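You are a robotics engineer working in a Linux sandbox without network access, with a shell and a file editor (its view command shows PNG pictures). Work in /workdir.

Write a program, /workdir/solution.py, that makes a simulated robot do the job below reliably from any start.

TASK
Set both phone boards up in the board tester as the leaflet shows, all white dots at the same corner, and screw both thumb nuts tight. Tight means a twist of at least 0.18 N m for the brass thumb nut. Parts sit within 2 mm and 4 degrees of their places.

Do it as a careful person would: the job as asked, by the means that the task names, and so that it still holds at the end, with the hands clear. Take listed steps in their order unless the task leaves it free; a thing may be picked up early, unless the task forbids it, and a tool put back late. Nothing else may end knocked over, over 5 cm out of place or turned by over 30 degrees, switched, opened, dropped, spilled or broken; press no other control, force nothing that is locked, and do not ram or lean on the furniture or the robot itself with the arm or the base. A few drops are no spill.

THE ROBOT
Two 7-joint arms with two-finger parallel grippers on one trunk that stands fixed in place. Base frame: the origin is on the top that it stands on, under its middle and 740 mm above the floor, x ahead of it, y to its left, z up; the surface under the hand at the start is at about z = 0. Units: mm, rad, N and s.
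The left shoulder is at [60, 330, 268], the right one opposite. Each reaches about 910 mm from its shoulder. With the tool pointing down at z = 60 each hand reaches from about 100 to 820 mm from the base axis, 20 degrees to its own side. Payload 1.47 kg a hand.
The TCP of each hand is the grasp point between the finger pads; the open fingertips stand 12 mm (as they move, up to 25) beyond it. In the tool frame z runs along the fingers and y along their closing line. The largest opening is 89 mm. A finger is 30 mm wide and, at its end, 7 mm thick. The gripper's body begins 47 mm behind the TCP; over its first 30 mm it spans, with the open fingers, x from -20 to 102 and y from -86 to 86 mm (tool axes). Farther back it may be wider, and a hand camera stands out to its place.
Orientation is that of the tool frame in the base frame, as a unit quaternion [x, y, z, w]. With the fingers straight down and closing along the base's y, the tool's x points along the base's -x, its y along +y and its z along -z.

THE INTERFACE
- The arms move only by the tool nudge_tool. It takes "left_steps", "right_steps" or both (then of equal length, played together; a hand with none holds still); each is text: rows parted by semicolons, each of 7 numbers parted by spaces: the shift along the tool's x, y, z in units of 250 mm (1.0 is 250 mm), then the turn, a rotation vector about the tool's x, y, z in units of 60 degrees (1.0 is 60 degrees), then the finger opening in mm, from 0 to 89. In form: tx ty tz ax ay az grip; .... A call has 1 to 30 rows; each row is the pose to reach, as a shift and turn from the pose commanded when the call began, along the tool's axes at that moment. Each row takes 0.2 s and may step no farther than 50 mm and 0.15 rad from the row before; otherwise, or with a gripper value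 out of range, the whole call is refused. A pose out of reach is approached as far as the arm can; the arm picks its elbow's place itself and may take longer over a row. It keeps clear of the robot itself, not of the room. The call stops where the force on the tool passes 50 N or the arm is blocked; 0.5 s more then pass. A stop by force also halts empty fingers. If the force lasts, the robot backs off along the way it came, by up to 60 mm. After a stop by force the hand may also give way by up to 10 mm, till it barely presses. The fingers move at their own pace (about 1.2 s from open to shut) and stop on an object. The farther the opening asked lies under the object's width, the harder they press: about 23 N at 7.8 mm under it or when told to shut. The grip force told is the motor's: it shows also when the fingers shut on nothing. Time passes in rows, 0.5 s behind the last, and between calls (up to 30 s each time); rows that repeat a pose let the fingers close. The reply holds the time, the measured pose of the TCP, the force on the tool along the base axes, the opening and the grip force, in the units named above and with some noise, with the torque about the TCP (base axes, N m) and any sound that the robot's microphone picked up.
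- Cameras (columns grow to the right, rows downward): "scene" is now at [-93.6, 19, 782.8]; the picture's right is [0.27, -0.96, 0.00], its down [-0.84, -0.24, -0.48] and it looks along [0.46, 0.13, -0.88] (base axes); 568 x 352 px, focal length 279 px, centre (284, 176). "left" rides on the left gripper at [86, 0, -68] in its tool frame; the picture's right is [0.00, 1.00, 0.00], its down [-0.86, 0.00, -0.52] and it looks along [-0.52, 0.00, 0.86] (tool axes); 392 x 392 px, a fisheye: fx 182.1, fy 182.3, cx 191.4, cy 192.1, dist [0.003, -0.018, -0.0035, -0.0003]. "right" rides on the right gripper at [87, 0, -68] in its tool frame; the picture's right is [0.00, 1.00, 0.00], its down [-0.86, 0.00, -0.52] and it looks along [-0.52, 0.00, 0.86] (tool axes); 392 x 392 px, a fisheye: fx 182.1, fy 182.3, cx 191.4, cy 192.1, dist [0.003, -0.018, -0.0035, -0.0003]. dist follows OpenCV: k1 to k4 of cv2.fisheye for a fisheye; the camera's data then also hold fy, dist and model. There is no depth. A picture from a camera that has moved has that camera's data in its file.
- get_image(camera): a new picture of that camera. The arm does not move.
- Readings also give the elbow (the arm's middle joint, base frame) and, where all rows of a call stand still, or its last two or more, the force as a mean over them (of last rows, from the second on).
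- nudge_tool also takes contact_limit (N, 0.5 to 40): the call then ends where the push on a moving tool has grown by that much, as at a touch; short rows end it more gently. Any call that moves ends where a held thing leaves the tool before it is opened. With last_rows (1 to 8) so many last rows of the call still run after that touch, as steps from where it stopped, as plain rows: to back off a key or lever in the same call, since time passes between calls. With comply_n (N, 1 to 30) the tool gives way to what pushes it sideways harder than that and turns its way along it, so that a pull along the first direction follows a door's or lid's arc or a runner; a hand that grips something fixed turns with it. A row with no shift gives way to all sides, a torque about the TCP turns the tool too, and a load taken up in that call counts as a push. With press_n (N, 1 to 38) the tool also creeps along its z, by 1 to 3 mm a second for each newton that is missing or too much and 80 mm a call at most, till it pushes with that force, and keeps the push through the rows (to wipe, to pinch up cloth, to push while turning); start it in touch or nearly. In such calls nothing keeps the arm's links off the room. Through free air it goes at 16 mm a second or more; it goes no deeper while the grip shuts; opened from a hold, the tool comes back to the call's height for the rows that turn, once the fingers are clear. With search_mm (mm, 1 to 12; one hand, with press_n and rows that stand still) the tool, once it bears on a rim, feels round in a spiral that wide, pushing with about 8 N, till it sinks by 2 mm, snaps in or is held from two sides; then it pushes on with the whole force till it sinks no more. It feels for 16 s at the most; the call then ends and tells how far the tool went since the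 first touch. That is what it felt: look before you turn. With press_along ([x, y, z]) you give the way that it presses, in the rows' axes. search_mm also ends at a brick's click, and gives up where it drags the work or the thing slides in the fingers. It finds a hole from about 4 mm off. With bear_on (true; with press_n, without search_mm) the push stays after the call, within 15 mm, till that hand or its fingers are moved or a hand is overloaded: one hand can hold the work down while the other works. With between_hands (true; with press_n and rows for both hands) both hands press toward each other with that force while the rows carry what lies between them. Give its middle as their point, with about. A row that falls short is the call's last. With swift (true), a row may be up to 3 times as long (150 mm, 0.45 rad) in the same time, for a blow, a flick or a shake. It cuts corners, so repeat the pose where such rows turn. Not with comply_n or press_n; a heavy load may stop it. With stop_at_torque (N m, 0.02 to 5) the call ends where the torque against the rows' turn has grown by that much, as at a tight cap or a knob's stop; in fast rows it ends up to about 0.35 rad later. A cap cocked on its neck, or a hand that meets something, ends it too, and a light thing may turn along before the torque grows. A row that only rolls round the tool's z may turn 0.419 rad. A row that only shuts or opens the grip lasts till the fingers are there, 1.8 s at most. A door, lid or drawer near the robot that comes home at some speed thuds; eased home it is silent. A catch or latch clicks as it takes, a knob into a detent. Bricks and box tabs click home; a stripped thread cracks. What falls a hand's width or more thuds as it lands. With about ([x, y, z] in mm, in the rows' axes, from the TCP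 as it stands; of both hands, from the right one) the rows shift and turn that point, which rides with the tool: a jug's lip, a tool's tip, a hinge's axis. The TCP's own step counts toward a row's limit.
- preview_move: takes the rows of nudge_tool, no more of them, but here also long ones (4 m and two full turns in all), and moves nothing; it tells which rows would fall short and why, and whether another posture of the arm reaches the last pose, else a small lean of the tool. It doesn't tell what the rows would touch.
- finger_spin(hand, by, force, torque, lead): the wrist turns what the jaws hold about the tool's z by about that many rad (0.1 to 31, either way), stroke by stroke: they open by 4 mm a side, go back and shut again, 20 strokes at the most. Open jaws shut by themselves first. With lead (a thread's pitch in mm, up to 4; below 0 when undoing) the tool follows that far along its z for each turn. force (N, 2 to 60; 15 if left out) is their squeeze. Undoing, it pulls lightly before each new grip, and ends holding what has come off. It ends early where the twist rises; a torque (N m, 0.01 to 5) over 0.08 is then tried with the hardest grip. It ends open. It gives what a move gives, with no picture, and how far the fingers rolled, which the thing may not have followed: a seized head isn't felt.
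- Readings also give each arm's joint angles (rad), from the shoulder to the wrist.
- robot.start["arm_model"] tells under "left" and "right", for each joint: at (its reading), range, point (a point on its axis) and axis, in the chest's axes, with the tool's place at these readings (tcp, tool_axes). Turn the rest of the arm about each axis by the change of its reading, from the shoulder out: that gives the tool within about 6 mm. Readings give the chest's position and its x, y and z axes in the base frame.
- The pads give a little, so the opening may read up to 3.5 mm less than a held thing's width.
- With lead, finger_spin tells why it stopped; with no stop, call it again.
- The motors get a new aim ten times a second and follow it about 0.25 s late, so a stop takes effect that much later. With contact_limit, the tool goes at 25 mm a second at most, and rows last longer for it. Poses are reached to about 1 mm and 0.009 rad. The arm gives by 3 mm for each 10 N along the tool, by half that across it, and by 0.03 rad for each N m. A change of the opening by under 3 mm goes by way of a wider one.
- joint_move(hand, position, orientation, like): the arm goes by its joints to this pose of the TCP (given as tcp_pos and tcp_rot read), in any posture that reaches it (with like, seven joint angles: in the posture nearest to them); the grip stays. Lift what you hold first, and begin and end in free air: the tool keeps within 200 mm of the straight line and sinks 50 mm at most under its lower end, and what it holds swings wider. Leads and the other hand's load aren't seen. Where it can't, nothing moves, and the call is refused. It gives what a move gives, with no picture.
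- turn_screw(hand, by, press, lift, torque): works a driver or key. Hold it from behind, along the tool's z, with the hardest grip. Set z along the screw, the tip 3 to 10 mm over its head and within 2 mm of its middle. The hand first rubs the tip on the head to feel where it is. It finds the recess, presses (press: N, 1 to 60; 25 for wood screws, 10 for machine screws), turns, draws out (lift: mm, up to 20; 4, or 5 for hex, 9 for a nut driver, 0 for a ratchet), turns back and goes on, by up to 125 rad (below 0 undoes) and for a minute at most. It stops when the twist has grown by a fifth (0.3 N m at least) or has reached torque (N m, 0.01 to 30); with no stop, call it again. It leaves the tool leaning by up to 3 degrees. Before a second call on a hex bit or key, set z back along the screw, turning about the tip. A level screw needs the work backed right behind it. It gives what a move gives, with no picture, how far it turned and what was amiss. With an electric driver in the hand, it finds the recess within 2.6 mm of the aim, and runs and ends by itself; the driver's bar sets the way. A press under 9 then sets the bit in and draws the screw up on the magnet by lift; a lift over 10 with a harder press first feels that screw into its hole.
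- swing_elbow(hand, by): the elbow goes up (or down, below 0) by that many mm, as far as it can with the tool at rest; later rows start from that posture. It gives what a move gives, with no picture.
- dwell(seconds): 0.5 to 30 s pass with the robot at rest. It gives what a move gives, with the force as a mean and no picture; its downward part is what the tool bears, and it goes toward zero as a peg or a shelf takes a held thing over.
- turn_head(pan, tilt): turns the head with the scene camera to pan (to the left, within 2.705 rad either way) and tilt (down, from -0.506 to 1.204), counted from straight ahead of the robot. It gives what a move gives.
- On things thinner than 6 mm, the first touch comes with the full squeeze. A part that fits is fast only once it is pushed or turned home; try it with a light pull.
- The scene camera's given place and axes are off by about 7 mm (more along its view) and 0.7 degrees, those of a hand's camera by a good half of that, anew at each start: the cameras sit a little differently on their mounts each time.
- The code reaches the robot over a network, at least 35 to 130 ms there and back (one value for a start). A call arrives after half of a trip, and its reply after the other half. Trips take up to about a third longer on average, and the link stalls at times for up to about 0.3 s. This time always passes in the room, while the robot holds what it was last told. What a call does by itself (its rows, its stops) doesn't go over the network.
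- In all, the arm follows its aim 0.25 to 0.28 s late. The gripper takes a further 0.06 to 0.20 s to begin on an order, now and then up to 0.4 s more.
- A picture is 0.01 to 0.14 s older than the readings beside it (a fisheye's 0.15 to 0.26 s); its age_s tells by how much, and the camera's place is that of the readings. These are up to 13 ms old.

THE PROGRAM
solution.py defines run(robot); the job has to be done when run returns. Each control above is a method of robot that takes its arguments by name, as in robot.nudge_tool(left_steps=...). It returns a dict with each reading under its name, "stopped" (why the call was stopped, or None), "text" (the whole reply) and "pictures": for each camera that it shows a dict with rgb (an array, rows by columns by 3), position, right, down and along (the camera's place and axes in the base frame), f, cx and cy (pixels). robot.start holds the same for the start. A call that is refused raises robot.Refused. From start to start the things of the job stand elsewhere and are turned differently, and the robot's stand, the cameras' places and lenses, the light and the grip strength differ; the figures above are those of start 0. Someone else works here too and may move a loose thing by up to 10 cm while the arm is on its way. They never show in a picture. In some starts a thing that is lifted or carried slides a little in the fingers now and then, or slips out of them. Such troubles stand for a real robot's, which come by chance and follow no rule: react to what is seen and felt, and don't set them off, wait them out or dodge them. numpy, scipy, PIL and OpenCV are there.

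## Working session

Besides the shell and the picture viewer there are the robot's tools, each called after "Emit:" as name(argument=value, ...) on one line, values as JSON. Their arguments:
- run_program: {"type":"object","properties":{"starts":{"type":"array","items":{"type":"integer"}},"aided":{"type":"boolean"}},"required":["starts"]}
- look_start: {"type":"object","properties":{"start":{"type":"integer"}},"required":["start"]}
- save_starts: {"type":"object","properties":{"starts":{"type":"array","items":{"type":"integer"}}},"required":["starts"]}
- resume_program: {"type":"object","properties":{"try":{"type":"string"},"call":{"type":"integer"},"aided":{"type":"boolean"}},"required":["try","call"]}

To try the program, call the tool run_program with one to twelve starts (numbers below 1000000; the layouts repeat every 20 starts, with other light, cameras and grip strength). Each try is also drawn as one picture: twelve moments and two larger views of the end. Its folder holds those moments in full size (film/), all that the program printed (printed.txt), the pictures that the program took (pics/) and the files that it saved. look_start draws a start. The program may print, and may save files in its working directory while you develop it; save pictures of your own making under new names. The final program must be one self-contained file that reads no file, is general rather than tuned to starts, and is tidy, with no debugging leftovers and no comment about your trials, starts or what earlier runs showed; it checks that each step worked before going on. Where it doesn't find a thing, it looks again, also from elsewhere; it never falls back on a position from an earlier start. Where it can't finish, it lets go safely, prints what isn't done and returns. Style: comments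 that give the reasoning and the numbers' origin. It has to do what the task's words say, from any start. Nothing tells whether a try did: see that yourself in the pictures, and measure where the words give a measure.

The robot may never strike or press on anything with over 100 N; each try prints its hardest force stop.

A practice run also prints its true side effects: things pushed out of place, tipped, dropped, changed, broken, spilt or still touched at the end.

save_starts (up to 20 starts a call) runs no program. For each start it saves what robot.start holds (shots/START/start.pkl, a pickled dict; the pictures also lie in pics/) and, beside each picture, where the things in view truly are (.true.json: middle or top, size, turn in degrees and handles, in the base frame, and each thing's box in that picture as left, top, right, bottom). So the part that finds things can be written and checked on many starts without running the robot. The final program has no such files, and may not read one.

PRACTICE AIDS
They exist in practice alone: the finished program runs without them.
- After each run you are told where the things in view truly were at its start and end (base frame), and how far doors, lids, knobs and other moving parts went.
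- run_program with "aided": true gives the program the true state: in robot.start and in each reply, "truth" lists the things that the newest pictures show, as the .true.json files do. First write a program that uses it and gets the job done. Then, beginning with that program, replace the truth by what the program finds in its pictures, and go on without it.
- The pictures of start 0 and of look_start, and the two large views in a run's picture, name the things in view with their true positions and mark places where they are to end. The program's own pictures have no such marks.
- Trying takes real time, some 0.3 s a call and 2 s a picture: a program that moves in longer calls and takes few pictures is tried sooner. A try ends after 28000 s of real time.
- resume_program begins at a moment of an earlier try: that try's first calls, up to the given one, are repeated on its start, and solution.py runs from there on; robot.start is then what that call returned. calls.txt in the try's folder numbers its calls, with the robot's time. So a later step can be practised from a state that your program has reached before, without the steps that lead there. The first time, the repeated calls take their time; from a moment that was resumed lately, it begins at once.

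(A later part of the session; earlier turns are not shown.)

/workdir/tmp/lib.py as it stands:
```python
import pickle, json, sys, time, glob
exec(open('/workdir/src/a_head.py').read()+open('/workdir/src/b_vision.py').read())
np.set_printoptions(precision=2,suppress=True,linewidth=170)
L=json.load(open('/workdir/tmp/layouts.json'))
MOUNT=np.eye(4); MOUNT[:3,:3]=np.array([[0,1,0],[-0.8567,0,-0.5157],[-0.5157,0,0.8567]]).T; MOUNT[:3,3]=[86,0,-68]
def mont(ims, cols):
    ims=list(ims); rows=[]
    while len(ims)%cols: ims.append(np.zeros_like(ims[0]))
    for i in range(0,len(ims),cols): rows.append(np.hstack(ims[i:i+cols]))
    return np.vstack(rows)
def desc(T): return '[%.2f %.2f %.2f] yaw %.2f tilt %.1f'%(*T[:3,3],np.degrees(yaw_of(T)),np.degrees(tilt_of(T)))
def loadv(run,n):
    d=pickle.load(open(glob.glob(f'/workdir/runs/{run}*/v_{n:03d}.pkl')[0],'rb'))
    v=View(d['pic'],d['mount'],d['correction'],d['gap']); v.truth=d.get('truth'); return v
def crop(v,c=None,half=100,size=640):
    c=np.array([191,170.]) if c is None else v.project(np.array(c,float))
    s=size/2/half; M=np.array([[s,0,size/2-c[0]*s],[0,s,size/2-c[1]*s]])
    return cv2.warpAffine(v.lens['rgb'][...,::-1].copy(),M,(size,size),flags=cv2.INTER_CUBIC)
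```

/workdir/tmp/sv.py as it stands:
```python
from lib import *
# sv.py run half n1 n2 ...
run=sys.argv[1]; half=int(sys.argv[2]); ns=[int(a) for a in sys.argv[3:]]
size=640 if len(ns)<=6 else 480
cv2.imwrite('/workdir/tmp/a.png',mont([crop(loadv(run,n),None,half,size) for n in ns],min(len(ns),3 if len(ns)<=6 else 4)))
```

```bash
cd /workdir; awk '$1>=160 && $1<=300' runs/021_start36/printed.txt | grep -vE "settle|best_fit" | cut -c1-210 | head -120
```

```text
 162.3 #163   feel from [-0.89  0.57 16.11] free miss [ 0.01 -0.33  0.11] rot [-0.09  0.24 -0.05] z 33.4 F [-0.3, -0.1, -0.7] gap 54.0
 165.6   grip 36.0 gap 44.2 force 27.4 F [0.9, 0.4, 0.0] z 34.9
 166.3 #168 look 16 left [389.8 356.2 34.9] yaw 92.8 lean [-0.1  0.2] j7 91 elbow z 562 
 166.3    note held says [387.65 400.76 16.98] yaw -87.17 tilt 0.2 bias [-0.82  0.21  0.2 ] TRUE [387.0, 400.0] yaw -87.0 tilt 0 z [17.0, 26.0]
 173.3 #173 look 17 left [203.2 211.1 101.1] yaw -28.9 lean [-0.3  0.1] j7 28 elbow z 453 
 173.3    measure_held pin plate [241.56 189.64 82.44] yaw 151.19 tilt 0.8 q 0.97 n 89 TRUE [241.0, 189.0] yaw 151.0 tilt 0 z [83.0, 93.0] 
 173.3 SLIDE pin plate [-0.18 -0.02 -0.43] yaw 0.02 tilt 0.5 q 0.97
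 173.3    follow held says [242.39 189.43 82.64] yaw 151.12 tilt 0.7 bias [-0.82  0.21  0.2 ] TRUE [241.0, 189.0] yaw 151.0 tilt 0 z [83.0, 93.0]
 173.3    fit_edges tester base [258.82 178.89 0.25] yaw 150.96 tilt 0.0 q 0.61 n 64 TRUE [241.0, 188.0] yaw 151.0 tilt 0 z [0.0, 58.0] 
 173.3    spot tester base ['0.14 [333.14 124.69]']
 178.2 #178 look 18 left [213.0 138.9 200.7] yaw 64.7 lean [-0.1 10.1] j7 119 elbow z 521 
 178.2    spot tester base ['0.19 [239.14 186.69]', '0.14 [173.14 312.69]', '0.14 [365.14 122.69]']
 178.2    spot tester base ['0.33 [ 613. -119.]', '0.31 [250. 187.]', '0.19 [448. 163.]', '0.17 [343. 427.]']
 178.2    spot tester base ['0.60 [241. 184.]', '0.20 [556. 562.]', '0.19 [451. 175.]', '0.17 [481. 322.]']
 181.1 #183 look 19 left [214.5 133.6 200.0] yaw 64.7 lean [-0.1 10.1] j7 120 elbow z 523 
 181.1    spot tester base ['0.18 [239. 188.]', '0.14 [121. 262.]']
 186.1 SETBACK the left arm stopped: it fell short
 186.1 >> survey -0.8
 187.2 #187 ELBOW [256.8, 132.7, 371.3] [572.1, -119.9, 258.1] [0.775, 1.038, 0.061, 0.379, -0.229, 1.731, 1.587] None
 189.8 #190 TEXT ['heard: thud', 'stopped in row 10 (left hand): the held thing left the tool; the commanded pose is now the measured one']
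 189.8 SETBACK the left arm stopped: stopped in row 10 (left hand): the held thing left the tool; the commanded pose is now the measured one
 194.6 #195 look 20 left [440.9 -36.5 260.6] yaw -98.9 lean [-0.2 20.1] j7 -71 elbow z 557 
 198.9 #200 look 21 left [414.8 316.1 260.2] yaw -59.6 lean [ 0.3 20.1] j7 -75 elbow z 546 
 202.3 #205 look 22 left [232.2 172.4 260.9] yaw -100.6 lean [-0.1 20.3] j7 -85 elbow z 464 
 202.3    spot tester base ['0.32 [202. 127.]', '0.27 [ 145. -311.]', '0.24 [145. 289.]', '0.18 [448. 121.]']
 202.3    spot tester base ['0.88 [241. 190.]', '0.31 [145. 316.]', '0.20 [451. 169.]', '0.16 [469. 334.]']
 202.3    spot tester base ['0.73 [241. 190.]', '0.24 [439. 127.]', '0.19 [463. 283.]', '0.16 [124. 250.]']
 210.8 #211 look 23 left [213.9 140.0 199.9] yaw 65.7 lean [0.4 9.9] j7 64 elbow z 296 
 210.8    spot tester base ['0.87 [241. 188.]', '0.16 [147. 280.]']
 210.8    measure tester base [241.11 188.80 -0.23] yaw 150.94 tilt 0.0 q 1.00 n 124 TRUE [241.0, 188.0] yaw 151.0 tilt 0 z [0.0, 58.0] 
 210.8    fit_edges tester base [241.11 188.81 -0.00] yaw 150.94 tilt 0.0 q 1.00 n 124 TRUE [241.0, 188.0] yaw 151.0 tilt 0 z [0.0, 58.0] 
 216.1 #215 look 24 left [203.4 210.7 100.5] yaw -29.2 lean [0.1 0.8] j7 -6 elbow z 448 
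 216.1 SETBACK the pin plate slipped out of the fingers
 216.1 >> recover
 217.3   grip 47.4 gap 47.3 force 0.0 F [1.0, -0.8, -0.4] z 100.3
 218.7   grip 89.0 gap 88.6 force 0.0 F [-0.3, 0.3, -0.6] z 100.3
 218.7    preview: left hand would fall short: row 3 (row 3: the arm would meet the robot's body; short by 76.0 mm and 0.0 rad; another posture of the arm reaches the last pose)
 218.7    preview: left hand would fall short: row 8 (row 8: the arm would meet the robot's body; short by 82.0 mm and 0.0 rad; another posture of the arm reaches the last pose)
 218.7    preview: left hand would fall short: row 8 (row 8: the arm would meet the robot's body; short by 33.0 mm and 0.0 rad; another posture of the arm reaches the last pose)
 218.7    preview: left hand would fall short: row 2, 3 (row 2: the arm would meet the robot's body; short by 19.0 mm and 0.017 rad; no clear posture reaches the last pose from here; it does with the tool turne
 218.7    preview: left hand would fall short: row 2, 3 (row 2: the arm would meet the robot's body; short by 6.0 mm and 0.244 rad; another posture of the arm reaches the last pose)
 218.7    preview: left hand would fall short: row 8 (row 8: the arm would meet the robot's body; short by 82.0 mm and 0.0 rad; another posture of the arm reaches the last pose)
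 226.8 #232 look 25 left [233.8 192.7 100.0] yaw 150.9 lean [-0.  -0.1] j7 158 elbow z 468 
 226.8    spot pin plate []
 226.8    spot pin plate []
 226.8    spot pin plate ['0.15 [274.3  92.2]', '0.11 [ 84.3 232.2]', '0.10 [318.3 276.2]']
 226.8    spot pin plate []
 226.8    spot pin plate ['0.11 [280.3  86.2]']
 226.8    spot pin plate ['0.14 [272.3  94.2]', '0.11 [ 84.3 226.2]', '0.10 [298.3 228.2]']
 226.8 SETBACK the pin plate is not where it was seen
 226.8    spot pin plate ['0.75 [ 490. -128.]']
 226.8    spot pin plate ['0.49 [ 487. -110.]']
 226.8    spot pin plate ['0.75 [ 478. -116.]']
 241.1 #242 look 26 left [516.0 -103.1 101.1] yaw -135.8 lean [ 0.  -0.1] j7 -74 elbow z 442 
 241.1    spot pin plate ['0.67 [ 488. -134.]']
 241.1    measure pin plate [486.55 -135.49 15.54] yaw 48.63 tilt 0.0 q 0.00 n 0 TRUE [493.0, -128.0] yaw -134.0 tilt 0 z [0.0, 9.0] 
 241.1    spot pin plate ['0.82 [ 494. -128.]', '0.11 [ 376. -208.]']
 241.1    measure pin plate [493.94 -127.76 0.29] yaw -134.03 tilt 0.0 q 0.97 n 111 TRUE [493.0, -128.0] yaw -134.0 tilt 0 z [0.0, 9.0] 
 241.1    fit_edges pin plate [494.00 -127.71 0.00] yaw -134.03 tilt 0.0 q 0.97 n 111 TRUE [493.0, -128.0] yaw -134.0 tilt 0 z [0.0, 9.0] 
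 249.8 #251 look 27 left [469.7 -152.8 99.7] yaw 45.5 lean [0.3 0.2] j7 100 elbow z 460 
 249.8    spot pin plate ['0.75 [ 494.   -127.71]']
 249.8    measure pin plate [494.12 -127.98 0.32] yaw -133.99 tilt 0.0 q 0.99 n 113 TRUE [493.0, -128.0] yaw -134.0 tilt 0 z [0.0, 9.0] 
 249.8    fit_edges pin plate [494.07 -128.02 0.00] yaw -133.98 tilt 0.0 q 0.98 n 112 TRUE [493.0, -128.0] yaw -134.0 tilt 0 z [0.0, 9.0] 
 249.8 >> second_look  pin plate  
 249.8    fit_edges pin plate [494.07 -128.02 0.00] yaw -133.98 tilt 0.0 q 0.98 n 112 TRUE [493.0, -128.0] yaw -134.0 tilt 0 z [0.0, 9.0] 
 256.3 #263 look 28 left [192.4 214.7 97.9] yaw -28.7 lean [-0.   0.3] j7 39 elbow z 405 
 256.3    spot signal board ['0.55 [241.73 186.55]', '0.22 [143.73 310.55]', '0.18 [269.73 142.55]', '0.16 [121.73 264.55]']
 256.3    measure signal board [241.39 187.84 25.54] yaw 150.90 tilt 0.0 q 1.00 n 103 TRUE [241.0, 187.0] yaw 151.0 tilt 0 z [26.0, 29.0] 
 257.5 #264 ELBOW [-24.6, 580.6, 412.9] [191.2, 214.5, 97.8] [1.143, -1.213, -0.62, 3.161, -0.627, 1.194, 0.654] None
 257.5 >> second_look  signal board  
 259.4 #271 look 29 left [242.9 188.9 97.5] yaw -29.2 lean [0.  0.1] j7 36 elbow z 491 
 259.4    measure signal board [241.47 187.87 26.07] yaw 150.91 tilt 0.0 q 1.00 n 170 TRUE [241.0, 187.0] yaw 151.0 tilt 0 z [26.0, 29.0] 
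 259.4 >> sits signal board
 261.8 #277 look 30 left [210.3 206.0 100.9] yaw -28.7 lean [ 0.1 -0.1] j7 37 elbow z 449 
 261.8    fit_edges tester base [240.95 188.81 0.41] yaw 150.93 tilt 0.0 q 0.95 n 118 TRUE [241.0, 188.0] yaw 151.0 tilt 0 z [0.0, 58.0] 
 261.8    fit_edges locating plate [241.19 188.38 20.41] yaw 150.85 tilt 0.0 q 0.81 n 97 TRUE [241.0, 188.0] yaw 151.0 tilt 0 z [20.0, 29.0] 
 261.8 OFF signal board [-0.60 0.44 -0.00] yaw 0.05 tilt 0.0 q 0.99  TRUE [241.0, 187.0] yaw 151.0 tilt 0 z [26.0, 29.0]
 261.8    fit_edges signal board [241.50 187.70 26.41] yaw 150.90 tilt 0.0 q 0.99 n 92 TRUE [241.0, 187.0] yaw 151.0 tilt 0 z [26.0, 29.0] 
 261.8 >> press_home signal board  
 263.9   grip 4.0 gap 4.9 force 0.0 F [0.1, 1.0, 0.5] z 100.8
 267.5 #281   approach in 2 calls miss [ 0.    0.2  -0.04] rot [-0.14 -0.08 -0.09]
 269.6 #282   feel from [ 0.    0.2  11.96] TOUCH miss [ 0.4  -0.3   3.46] rot [-0.14 -0.08 -0.09] z 54.0 F [0.0, 0.0, 1.1] gap 4.9
 272.9   grip 89.0 gap 89.0 force 0.1 F [-0.8, 0.5, -0.5] z 100.1
 272.9 << press_home True
 272.9 << sits True
 277.7 #292 look 31 left [470.5 -152.5 97.8] yaw 46.1 lean [ 0.  -0.1] j7 78 elbow z 439 
 277.7    spot pin plate ['0.72 [ 494.07 -128.02]']
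 277.7    measure pin plate [493.87 -127.87 0.37] yaw -133.97 tilt 0.0 q 0.98 n 112 TRUE [493.0, -128.0] yaw -134.0 tilt 0 z [0.0, 9.0] 
 277.7    fit_edges pin plate [493.81 -127.93 0.00] yaw -133.97 tilt 0.0 q 0.97 n 111 TRUE [493.0, -128.0] yaw -134.0 tilt 0 z [0.0, 9.0] 
 279.1 #293 ELBOW [164.5, 122.4, 451.3] [469.6, -153.9, 98.3] [1.204, 0.744, -0.466, 1.429, 0.361, 1.054, 1.477] None
 279.1 >> second_look  pin plate  
 279.1    fit_edges pin plate [493.81 -127.93 0.00] yaw -133.97 tilt 0.0 q 0.97 n 111 TRUE [493.0, -128.0] yaw -134.0 tilt 0 z [0.0, 9.0] 
 279.1 >> take pin plate  
 280.6   grip 54.0 gap 54.2 force 0.1 F [-0.5, 0.3, -0.4] z 98.1
 286.9 #302   approach in 4 calls miss [-0.21  0.03  1.08] rot [-0.09  0.21 -0.13]
 289.5 #303   feel from [-0.21  0.03 17.6 ] TOUCH miss [0.99 0.13 5.9 ] rot [ 0.2  -0.17 -0.13] z 22.2 F [0.8, 0.3, 0.8] gap 54.2
 291.4   grip 36.0 gap 44.1 force 19.5 F [-0.8, 0.7, 0.6] z 23.9
 292.2 #307 look 32 left [494.6 -127.5 23.9] yaw 45.9 lean [0.  0.3] j7 80 elbow z 425 
 292.2    note held says [494.90 -127.20 -0.01] yaw -134.07 tilt 0.1 bias [-1.23  0.35 -0.02] TRUE [494.0, -129.0] yaw -134.0 tilt 0 z [0.0, 9.0]
 299.2 #312 look 33 left [209.6 205.6 100.9] yaw -28.8 lean [0.  0.1] j7 31 elbow z 463 
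 299.2    measure_held pin plate [208.34 205.98 76.31] yaw 151.26 tilt 0.5 q 0.92 n 72 TRUE [208.0, 205.0] yaw 151.0 tilt 0 z [77.0, 86.0] 
 299.2 SLIDE pin plate [0.30 -0.05 -0.66] yaw 0.05 tilt 0.3 q 0.92
 299.2    follow held says [209.59 205.70 76.29] yaw 151.24 tilt 0.5 bias [-1.23  0.36 -0.03] TRUE [208.0, 205.0] yaw 151.0 tilt 0 z [77.0, 86.0]
 299.2    fit_edges tester base [241.14 188.91 0.40] yaw 150.94 tilt 0.0 q 0.96 n 93 TRUE [241.0, 188.0] yaw 151.0 tilt 0 z [0.0, 58.0] 
```

```bash
cd /workdir; python3 tmp/sv.py 021_start36 190 17 18 19 && echo ok; awk '$1>=150 && $1<=161' runs/021_start36/printed.txt | grep -vE "settle|best_fit" | cut -c1-260
```

```text
ok
 152.5 #153 look 15 left [390.8 357.0 100.2] yaw 92.7 lean [-0.6 -0.1] j7 98 elbow z 566 
 152.5    spot pin plate ['0.81 [387.41 399.88]', '0.12 [459.41 513.88]', '0.12 [257.41 283.88]', '0.12 [343.41 515.88]']
 152.5    measure pin plate [387.63 399.73 16.59] yaw -87.20 tilt 0.0 q 0.99 n 113 TRUE [387.0, 400.0] yaw -87.0 tilt 0 z [17.0, 26.0] 
 152.5    fit_edges pin plate [387.64 399.77 17.00] yaw -87.20 tilt 0.0 q 0.99 n 113 TRUE [387.0, 400.0] yaw -87.0 tilt 0 z [17.0, 26.0] 
 152.5 >> second_look  pin plate  
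 152.5    fit_edges pin plate [387.64 399.77 17.00] yaw -87.20 tilt 0.0 q 0.99 n 113 TRUE [387.0, 400.0] yaw -87.0 tilt 0 z [17.0, 26.0] 
 152.5 >> take pin plate  
 154.4   grip 54.0 gap 54.0 force 0.0 F [-1.0, -0.1, -0.3] z 100.0
 159.6 #162   approach in 4 calls miss [-0.89  0.57 -0.42] rot [ 0.17 -0.16 -0.05]
```

View /workdir/tmp/a.png

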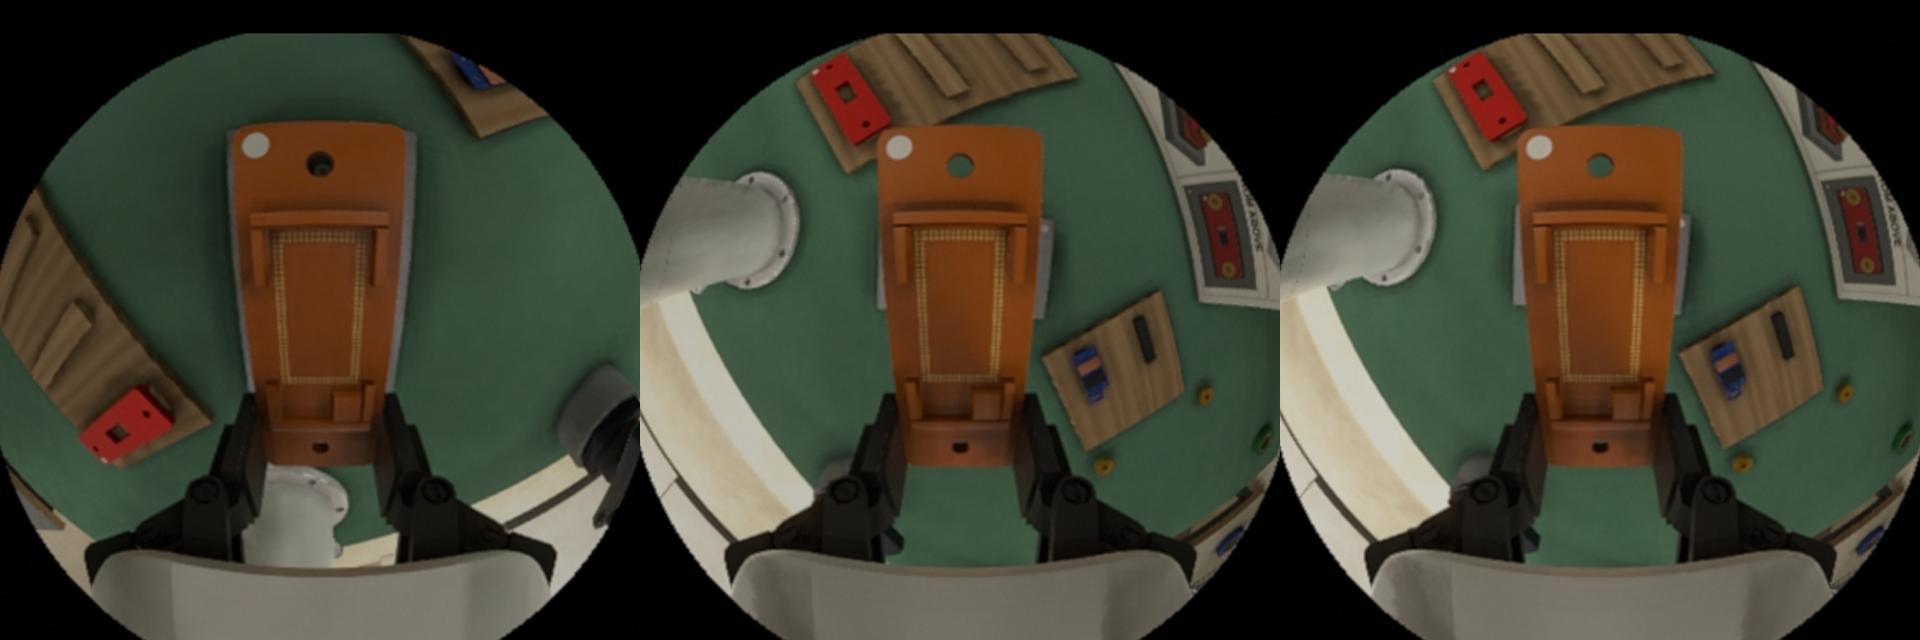

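```bash
cd /workdir && ls && wc -l src/* && cat build.sh && ls runs | tail -30 && df -h /workdir | tail -1
```

```text
__pycache__
body.py
build.sh
lib0.py
pics
runs
shots
solution.py
src
start0
tmp
  250 src/a_head.py
  420 src/b_vision.py
  218 src/c_arm.py
  880 src/d_job.py
  123 src/dev.py
 1891 total
#!/bin/sh
# ./build.sh [dev [experiment.py]]
cd /workdir
cat src/a_head.py src/b_vision.py src/c_arm.py src/d_job.py > solution.py
[ "$1" = dev ] && cat src/dev.py >> solution.py
[ -n "$2" ] && cat "$2" >> solution.py
python3 -m py_compile solution.py && echo built
011_start0
012_start0
012_start1
013_start0
013_start1
014_start17
014_start5
015_start2
015_start7
016_start17
016_start7
017_start15
017_start16
017_start17
017_start3
018_start0
018_start3
019_start0
020_start24
020_start25
020_start35
020_start37
021_start21
021_start22
021_start26
021_start27
021_start28
021_start35
021_start36
021_start37
/dev/vda        252G  2.4G   79G   3% /
```

```bash
cd /workdir && cat src/a_head.py && cat src/c_arm.py
```

```text
"""Set both phone boards up in the board tester and screw its two thumb nuts tight.

The leaflet's order is: black locating plate, green signal board, orange pin plate, blue
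logic board, red pressure plate, two brass nuts. All white dots lie at one corner and the
boards' narrow tabs point away from it.

Things are found by colour in the hand cameras' pictures and then measured by fitting their
edges. Each part is looked at again just before it is taken, in the hand just before it is
set down, and in its place afterwards; a part that is not where it belongs is taken again.
What has slipped out of the fingers is searched for; a nut that has tipped over is stood up,
and a part that has landed upside down is turned over by passing it to the other hand.

Units are mm, rad and N. A pose is a 4 x 4 matrix in the base frame.
"""
import re
from dataclasses import dataclass

import cv2
import numpy as np
from scipy.ndimage import gaussian_filter1d, map_coordinates
from scipy.optimize import least_squares
from scipy.spatial.transform import Rotation

UP = np.array([0.0, 0.0, 1.0])
inv = np.linalg.inv
norm = np.linalg.norm
rad = np.radians


class Setback(Exception):
    """A step did not work out; a fresh look and another attempt may mend it."""


class Missing(Exception):
    """A thing was not found within reach, although the whole bench was searched."""


class Unfinished(Exception):
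    """The job cannot go on."""


# ---------------------------------------------------------------------------- geometry

def wrap(angle):
    return (angle + np.pi) % (2 * np.pi) - np.pi


def pose(place=(0, 0, 0), turn=(0, 0, 0)):
    """The pose with this position and rotation vector."""
    result = np.eye(4)
    result[:3, :3] = Rotation.from_rotvec(np.array(turn, float)).as_matrix()
    result[:3, 3] = place
    return result


def level(place, yaw):
    return pose(place, (0, 0, yaw))


def shifted(frame, by):
    return pose(by) @ frame


def at_height(frame, z):
    return shifted(frame, (0, 0, z - frame[2, 3]))


def apply(frame, points):
    return np.asarray(points, float) @ frame[:3, :3].T + frame[:3, 3]


def turn_of(frame):
    return Rotation.from_matrix(frame[:3, :3]).as_rotvec()


def yaw_of(frame):
    return np.arctan2(frame[1, 0], frame[0, 0])


def tilt_of(frame):
    return np.arccos(np.clip(frame[2, 2], -1, 1))


def apart(a, b):
    """The horizontal distance of two poses."""
    return norm(a[:2, 3] - b[:2, 3])


def close(a, b, distance, angle):
    step = inv(a) @ b
    return norm(step[:3, 3]) < distance and norm(turn_of(step)) < angle


def turn_between(a, b):
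    """The shortest rotation vector that takes unit vector a to b."""
    axis = np.cross(a, b)
    if norm(axis) < 1e-9:
        return np.zeros(3) if a @ b > 0 else np.array([np.pi, 0, 0])
    return axis / norm(axis) * np.arctan2(norm(axis), a @ b)


FLIP = pose(turn=(np.pi, 0, 0))


def tool_pose(place, yaw, lean=(0, 0, 0)):
    """Fingers down, camera side toward yaw, then leant by a rotation vector in tool axes."""
    return level(place, yaw) @ FLIP @ pose(turn=lean)


def yaw_and_lean(tool):
    lean = turn_between(-UP, tool[:3, 2])
    upright = pose(turn=-lean) @ tool
    return yaw_of(upright), upright[:3, :3].T @ lean


# ---------------------------------------------------------------------------- the things
# A part's frame lies in the middle of its underside, z up, with the white dot toward
# (-x, -y). The sizes were measured in calibrated close-ups and by touch.

def box(x0, x1, y0, y1):
    return np.array([(x0, y0), (x1, y0), (x1, y1), (x0, y1)], float)


def disc(x, y, radius, count=16):
    angle = np.arange(count) * 2 * np.pi / count
    return np.c_[x + radius * np.cos(angle), y + radius * np.sin(angle)]


def edge_points(polygon, top, depth, spacing, inset=0.0):
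    """Rows of (x, y, z, outward normal x, y, depth of the side face below that edge)."""
    rows = []
    for a, b in zip(polygon, np.roll(polygon, -1, axis=0)):
        length = norm(b - a)
        way = (b - a) / length
        count = max(1, round((length - 2 * inset) / spacing))
        for s in inset + (np.arange(count) + 0.5) / count * (length - 2 * inset):
            rows.append([*(a + way * s), top, way[1], -way[0], depth])
    return np.array(rows)


def ring_points(x, y, radius, top, depth=0.0, count=10):
    normals = disc(0, 0, 1, count)
    return np.c_[normals * radius + (x, y), np.full(count, top), normals, np.full(count, depth)]


@dataclass(eq=False)
class Shape:
    name: str
    colour: str
    outline: np.ndarray     # counter-clockwise
    top: float              # height of the main upper face
    edges: np.ndarray       # see edge_points
    patches: list           # (colour, polygon) painted over the main colour
    seat: float = 0.0       # height of the underside in the finished stack
    dot: tuple = None

    @property
    def width(self):
        return np.ptp(self.outline[:, 1])

    @property
    def length(self):
        return np.ptp(self.outline[:, 0])


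POST_X = 48.0
POST_TOP = 58.0
THREAD_TOP = 52.0
BASE_TOP = 20.0
DOT_RADIUS = 3.5


def plate(name, colour, width, top, seat, patches=()):
    outline = box(-60, 60, -width / 2, width / 2)
    dot = (-54.2, 6 - width / 2)
    edges = [edge_points(outline, top, top, 3.5, inset=4), ring_points(*dot, DOT_RADIUS, top),
             ring_points(POST_X, 0, 3.4, top), ring_points(-POST_X, 0, 3.4, top)]
    edges += [edge_points(polygon, top, 0, 3.5, inset=1) for _, polygon in patches]
    return Shape(name, colour, outline, top, np.vstack(edges), list(patches), seat, dot)


def board(name, colour, seat, chips):
    """A 1.2 mm board with chips 1.5 high. These end only 1 mm from its long sides, where
    the two edges would blur into one, so those stretches are left out."""
    outline = np.array([(-31, -13), (31, -13), (31, 3), (19, 3), (19, 13), (-31, 13)], float)
    rim, edges, patches = edge_points(outline, 1.2, 1.2, 1.5, inset=1), [], []
    for chip_colour, x0, x1 in chips:
        rim = rim[(rim[:, 0] < x0 - 1.5) | (rim[:, 0] > x1 + 1.5)]
        patches.append((chip_colour, box(x0, x1, -12, 12)))
        points = edge_points(patches[-1][1], 2.7, 1.5, 2, inset=1.5)
        edges.append(points[np.abs(points[:, 3]) > 0.5])
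    return Shape(name, colour, outline, 1.2, np.vstack([rim, *edges]), patches, seat)


def underside(shape, colour, height):
    """The same part lying upside down, on its chips or on its pocket's walls."""
    outline = shape.outline[::-1] * (1, -1)
    windows = [patch for patch in shape.patches if patch[0] is None]
    edges = [edge_points(outline, height, shape.top, shape.width / 14, inset=shape.width / 12)]
    edges += [edge_points(polygon, height, 0, 3.5, inset=1) for _, polygon in windows]
    edges += [ring_points(x, 0, 3.4, height) for x in (-POST_X, POST_X) if shape.dot]
    return Shape(shape.name, colour, outline, height, np.vstack(edges), windows)


# The base's rounded rim shows as an edge 1 mm under its top.
BASE = Shape("tester base", "grey", box(-75, 75, -45, 45), BASE_TOP,
             np.vstack([edge_points(box(-74.85, 74.85, -44.85, 44.85), 19, 19, 4, inset=2),
                        ring_points(-66.8, -36.2, DOT_RADIUS, BASE_TOP)]),
             [(None, box(-64, 64, -30, 30))], dot=(-66.8, -36.2))
LOCATING = plate("locating plate", "black", 52, 6.0, 20.0)
SIGNAL = board("signal board", "green", 26.0, [("grey", -22, -6.1), ("grey", 0.1, 12)])
PIN = plate("pin plate", "orange", 44, 6.0, 29.0)
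LOGIC = board("logic board", "blue", 35.0, [("copper", -20, -8.1), ("black", -3, 11)])
PRESSURE = plate("pressure plate", "red", 40, 8.0, 38.0, [(None, box(-14, 14, -7, 7))])
STACK = [LOCATING, SIGNAL, PIN, LOGIC, PRESSURE]
BOARDS = [SIGNAL, LOGIC]
CHIP_TOP = 2.7
UNDERSIDE = {shape: underside(shape, colour, height) for shape, colour, height in (
    (LOCATING, "black", 9.0), (SIGNAL, "bare green", CHIP_TOP), (PIN, "orange", 9.0),
    (LOGIC, "blue", CHIP_TOP), (PRESSURE, "red", 8.0))}

# The nut is a knurled head on a narrower hub. Its top face ends 0.6 mm short of the knurl.
NUT_RADIUS, NUT_HEIGHT, HUB_RADIUS, HUB_HEIGHT, BORE_RADIUS = 13.0, 15.0, 8.0, 6.0, 3.1
HEAD_MIDDLE = (HUB_HEIGHT + NUT_HEIGHT) / 2
NUT = Shape("thumb nut", "brass", disc(0, 0, NUT_RADIUS), NUT_HEIGHT,
            np.vstack([ring_points(0, 0, NUT_RADIUS - 0.6, NUT_HEIGHT, NUT_HEIGHT - HUB_HEIGHT, 40),
                       ring_points(0, 0, BORE_RADIUS, NUT_HEIGHT, count=12)]),
            [(None, disc(0, 0, 4))], seat=46.0)

# The leaflet is a sheet 420 wide that leans back by 1 in 2 up to a height of 265.
LEAFLET_HALF, LEAFLET_SLOPE, LEAFLET_TOP = 210.0, 0.5, 265.0


def fingertip(opening):
    """How far the fingertips stand beyond the TCP. They swing on 55 mm links; the formula
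    fits touches on the table at openings from 15 to 89 within 0.3 mm."""
    return 25.5 - 55 + np.sqrt(55 ** 2 - (opening / 2 - 8.5) ** 2)


def finger_corners(opening, side):
    """Corners, in the tool frame, of a hull round one finger and its links."""
    tip, pad = fingertip(opening), opening / 2
    section = [(pad, tip), (pad + 8, tip), (pad + 14, tip - 35), (pad + 42, -47), (pad, -47)]
    return np.array([(x, side * y, z) for x in (-15, 15) for y, z in section])


# Corners of the gripper's body with its camera, and of the whole open hand.
BODY = np.array([(x, y, z) for x in (-38, 38) for y in (-65, 65) for z in (-47, -250)]
                + [(102, y, z) for y in (-25, 25) for z in (-47, -95)], float)
HAND = np.vstack([BODY, finger_corners(89, 1), finger_corners(89, -1)])

# ---------------------------------------------------------------------------- moving

OPEN = 89.0
HOVER = 100.0   # with the TCP this high, fingertips and load pass 10 mm over the posts
TOUCH = 4.0     # N; well over the force reading's noise, and harmless to a bare board
THREAD_PITCH = 1.0      # of the M6 posts
TIGHT = 0.3             # N m; the 0.18 asked for, with a wide margin
ENOUGH = 0.22           # N m; a weak grip (17 N) slips on the knurl at about 0.25


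def line(start, end, turn=None, stride=40.0, swing=0.12):
    """Tool poses from start to end, a stride and a swing apart at most. These stay a fifth
    under a row's limits. The yaw changes by turn, or else the short way round."""
    (yaw, lean), (end_yaw, end_lean) = yaw_and_lean(start), yaw_and_lean(end)
    turn = wrap(end_yaw - yaw) if turn is None else turn
    shift = end[:3, 3] - start[:3, 3]
    count = int(max(norm(shift) / stride, np.hypot(turn, norm(end_lean - lean)) / swing)) + 1
    return [tool_pose(start[:3, 3] + shift * s, yaw + turn * s, lean + (end_lean - lean) * s)
            for s in np.arange(1, count + 1) / count]


class Arm:
    """One arm with its hand and camera. Every move starts from the measured pose."""

    def __init__(self, robot, side):
        self.robot, self.side = robot, side
        self.sign = 1 if side == "left" else -1
        self.shoulder = np.array([60.0, 330.0 * self.sign])
        self.reply = robot.start
        self.opening = OPEN
        self.mount = inv(self.tool) @ camera_pose(robot.start["pictures"][side])
        self.correction = np.eye(4)
        self.calibrated = False
        self.leaflet = None

    def reading(self, name):
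        return self.reply[f"{self.side}_{name}"]

    @property
    def tool(self):
        turn = Rotation.from_quat(self.reading("tcp_rot")).as_rotvec()
        return pose(self.reading("tcp_pos"), turn)

    @property
    def gap(self):
        return self.reading("finger_gap")

    def view(self, picture):
        return View(picture, self.mount, self.correction, self.gap)

    def look(self):
        self.play([self.tool])      # a picture is up to 0.26 s old: let the arm come to rest
        return self.view(self.robot.get_image(camera=self.side)["pictures"][self.side])

    def rows(self, poses):
        """The poses as rows, their rotation vectors running on past half a circle."""
        rows, turn = [], np.zeros(3)
        for item in poses:
            step = inv(self.tool) @ item
            short = turn_of(step)
            around = short * (1 - 2 * np.pi / (norm(short) + 1e-9))
            turn = around if norm(turn) > 2 and short @ turn < 0 else short
            values = (*step[:3, 3] / 250, *turn / rad(60), self.opening)
            rows.append(" ".join(f"{value:.6f}" for value in values))
        return {f"{self.side}_steps": ";".join(rows)}

    def play(self, poses, **options):
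        """Run through the poses; returns why the robot stopped early, or None. Twenty rows
        a call keep each call's turn under half a circle."""
        for first in range(0, len(poses), 20):
            batch = poses[first:first + 20]
            self.reply = self.robot.nudge_tool(**self.rows(batch), **options)
            if self.reply["stopped"]:
                return self.reply["stopped"]
            if not close(self.tool, batch[-1], 9, 0.028):
                return "it fell short"
        return None

    def move(self, poses):
        reason = self.play(poses)
        if reason:
            raise Setback(f"the {self.side} arm stopped: {reason}")

    def grip(self, opening):
        self.opening = float(np.clip(opening, 0, OPEN))
        self.play([self.tool])

    def holds(self, width):
        """The pads give, so the opening may read up to 3.5 mm under the thing's width."""
        return -4.5 < self.gap - width < 2.5 and self.reading("finger_force") > 5

    def rise(self, z=HOVER):
        """Straight up. A call also ends where something leaves the fingers, so it is repeated."""
        for _ in range(3):
            if self.tool[2, 3] < z - 3:
                self.play(line(self.tool, at_height(self.tool, z), stride=15.0))
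        if self.tool[2, 3] < z - 10:
            raise Setback(f"the {self.side} hand does not come up")

    def feel(self, end, limit=TOUCH):
        """Creep to a pose and tell whether something was touched. At 1.5 mm a row the stop's
        delay of 0.25 s adds 2 mm, which the arm's give turns into 6 N."""
        return bool(self.play(line(self.tool, end, stride=1.5), contact_limit=limit))

    def steer(self, end):
        """One step toward a pose. The joints stick and then jump by almost a millimetre, so
        it takes out only part of the sideways miss, and none of a small one."""
        shift = end[:3, 3] - self.tool[:3, 3]
        turn = turn_of(end @ inv(self.tool))
        shift[:2] *= 0.6 if norm(shift[:2]) > 0.3 else 0
        turn *= 0.6 * (np.abs(turn) > 0.004)
        aim = pose(self.tool[:3, 3] + shift, turn) @ pose(turn=turn_of(self.tool))
        return self.play(line(self.tool, aim, stride=2.0), contact_limit=2 * TOUCH)

    def approach(self, end, fall=9.0):
        """Come down on a pose, or till something is met; the last steps are of 3 mm, since
        joints that keep moving one way jump least."""
        if not self.play(line(self.tool, shifted(end, fall * UP), stride=5.0), contact_limit=TOUCH):
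            for height in np.arange(fall - 3, -1, -3):
                if self.steer(shifted(end, height * UP)):
                    break

    def settle(self, end, within):
        """Get within so many mm of a pose, as far as a few more steps can."""
        for _ in range(6):
            if close(self.tool, end, within, 0.012) or self.steer(end):
                break

    def press(self, search=0):
        """Press down lightly, for 2 s or till feeling round so many mm has found a hole."""
        rows = self.rows([self.tool] * (2 if search else 10))
        down = (self.tool[:3, :3].T @ -UP).tolist()
        self.reply = self.robot.nudge_tool(**rows, press_n=8, press_along=down,
                                           **({"search_mm": search} if search else {}))

    def spin(self, by, torque):
        """Turn the nut between the fingers, for a minute at most. Returns the twist that
        stopped it or at which the fingers slipped, or 0 if no such thing was felt."""
        self.reply = self.robot.finger_spin(hand=self.side, by=by, torque=torque,
                                            lead=THREAD_PITCH * np.sign(by))
        self.opening = self.gap
        if "rose to the torque" in self.reply["text"]:
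            return torque
        slipped = re.search(r"at about ([\d.]+) N m", self.reply["text"])
        return float(slipped[1]) if slipped else 0.0

    def clearance(self, tool):
        """The room between the hand and the leaflet, which is too light to be felt."""
        x, y, z = apply(inv(self.leaflet) @ tool, HAND).T
        in_front = (LEAFLET_SLOPE * z - x).min() / np.hypot(1, LEAFLET_SLOPE)
        # Its ends are found less well than its foot: 30 mm are added there.
        return max(in_front, y.min() - LEAFLET_HALF - 30, -y.max() - LEAFLET_HALF - 30,
                   z.min() - LEAFLET_TOP)

    def lift_elbow(self):
        """The elbow sinks as the wrist is turned to and fro, from 560 till near 370 the
        shoulder is at the end of its range; it does not come up again by itself."""
        if self.reading("elbow")[2] < 440 and abs(self.twist(self.tool)) < 2:
            self.reply = self.robot.swing_elbow(hand=self.side, by=120)

    def bearing(self, tool):
        return np.arctan2(*(tool[:2, 3] - self.shoulder)[::-1])

    def twist(self, tool):
        """About what the last joint reads at this pose; it ends at 175 degrees either way."""
        return wrap(yaw_and_lean(tool)[0] - self.bearing(tool))

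    def route(self, end):
        """Up, across and down to a pose, high enough to clear the leaflet and turning the way
        that the wrist allows. Returns the legs as (from, to, turn), or None if out of reach."""
        start = self.tool
        short = wrap(yaw_and_lean(end)[0] - yaw_and_lean(start)[0])
        wrist = (self.sign * self.reading("joint angles")[6]
                 - wrap(self.bearing(end) - self.bearing(start)))
        for turn in sorted((short, short - 2 * np.pi * np.sign(short)),
                           key=lambda turn: abs(wrist + turn)):
            if abs(wrist + turn) > rad(240):    # more than the elbow could make up for
                continue
            for z in np.arange(HOVER, 330, 20):
                up, over = (at_height(item, max(z, item[2, 3])) for item in (start, end))
                if all(self.clearance(item) > 20 for item in line(up, over, turn)):
                    break
            legs = [(start, up, None), (up, over, turn), (over, end, None)]
            poses = [item for leg in legs for item in line(*leg, stride=150, swing=0.6)]
            if "every row is in reach" in self.robot.preview_move(**self.rows(poses))["text"]:
                return legs
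        return None

    def travel(self, end):
        legs = self.route(end)
        if legs is None:
            raise Setback(f"the {self.side} arm cannot get there")
        self.move([item for leg in legs for item in line(*leg, stride=30)])

    @property
    def wound(self):
        """Passing through a straight shoulder or wrist can leave the third or the fifth joint
        half a turn round, and much of the bench is then out of reach."""
        return np.abs(self.reading("joint angles"))[[2, 4]].max() > 2.2

    def park(self):
        """Go out of the other arm's way, and unwind there. A move by the joints may sink by
        50 mm, so it is made that high over the leaflet's top."""
        rest = tool_pose((300, 480 * self.sign, LEAFLET_TOP + 55), -np.pi / 2 * self.sign)
        if apart(self.tool, rest) > 30:
            if self.route(rest):
                self.travel(rest)
            else:
                self.rise(rest[2, 3])
                self.play(line(self.tool, rest))
        if self.wound or apart(self.tool, rest) > 30:
            self.reply = self.robot.joint_move(
                hand=self.side, position=rest[:3, 3].tolist(),
                orientation=Rotation.from_rotvec(turn_of(rest)).as_quat().tolist(),
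                like=self.robot.start[f"{self.side}_joint angles"])
            if self.wound or apart(self.tool, rest) > 30:
                raise Setback(f"the {self.side} arm does not get out of the way")
```

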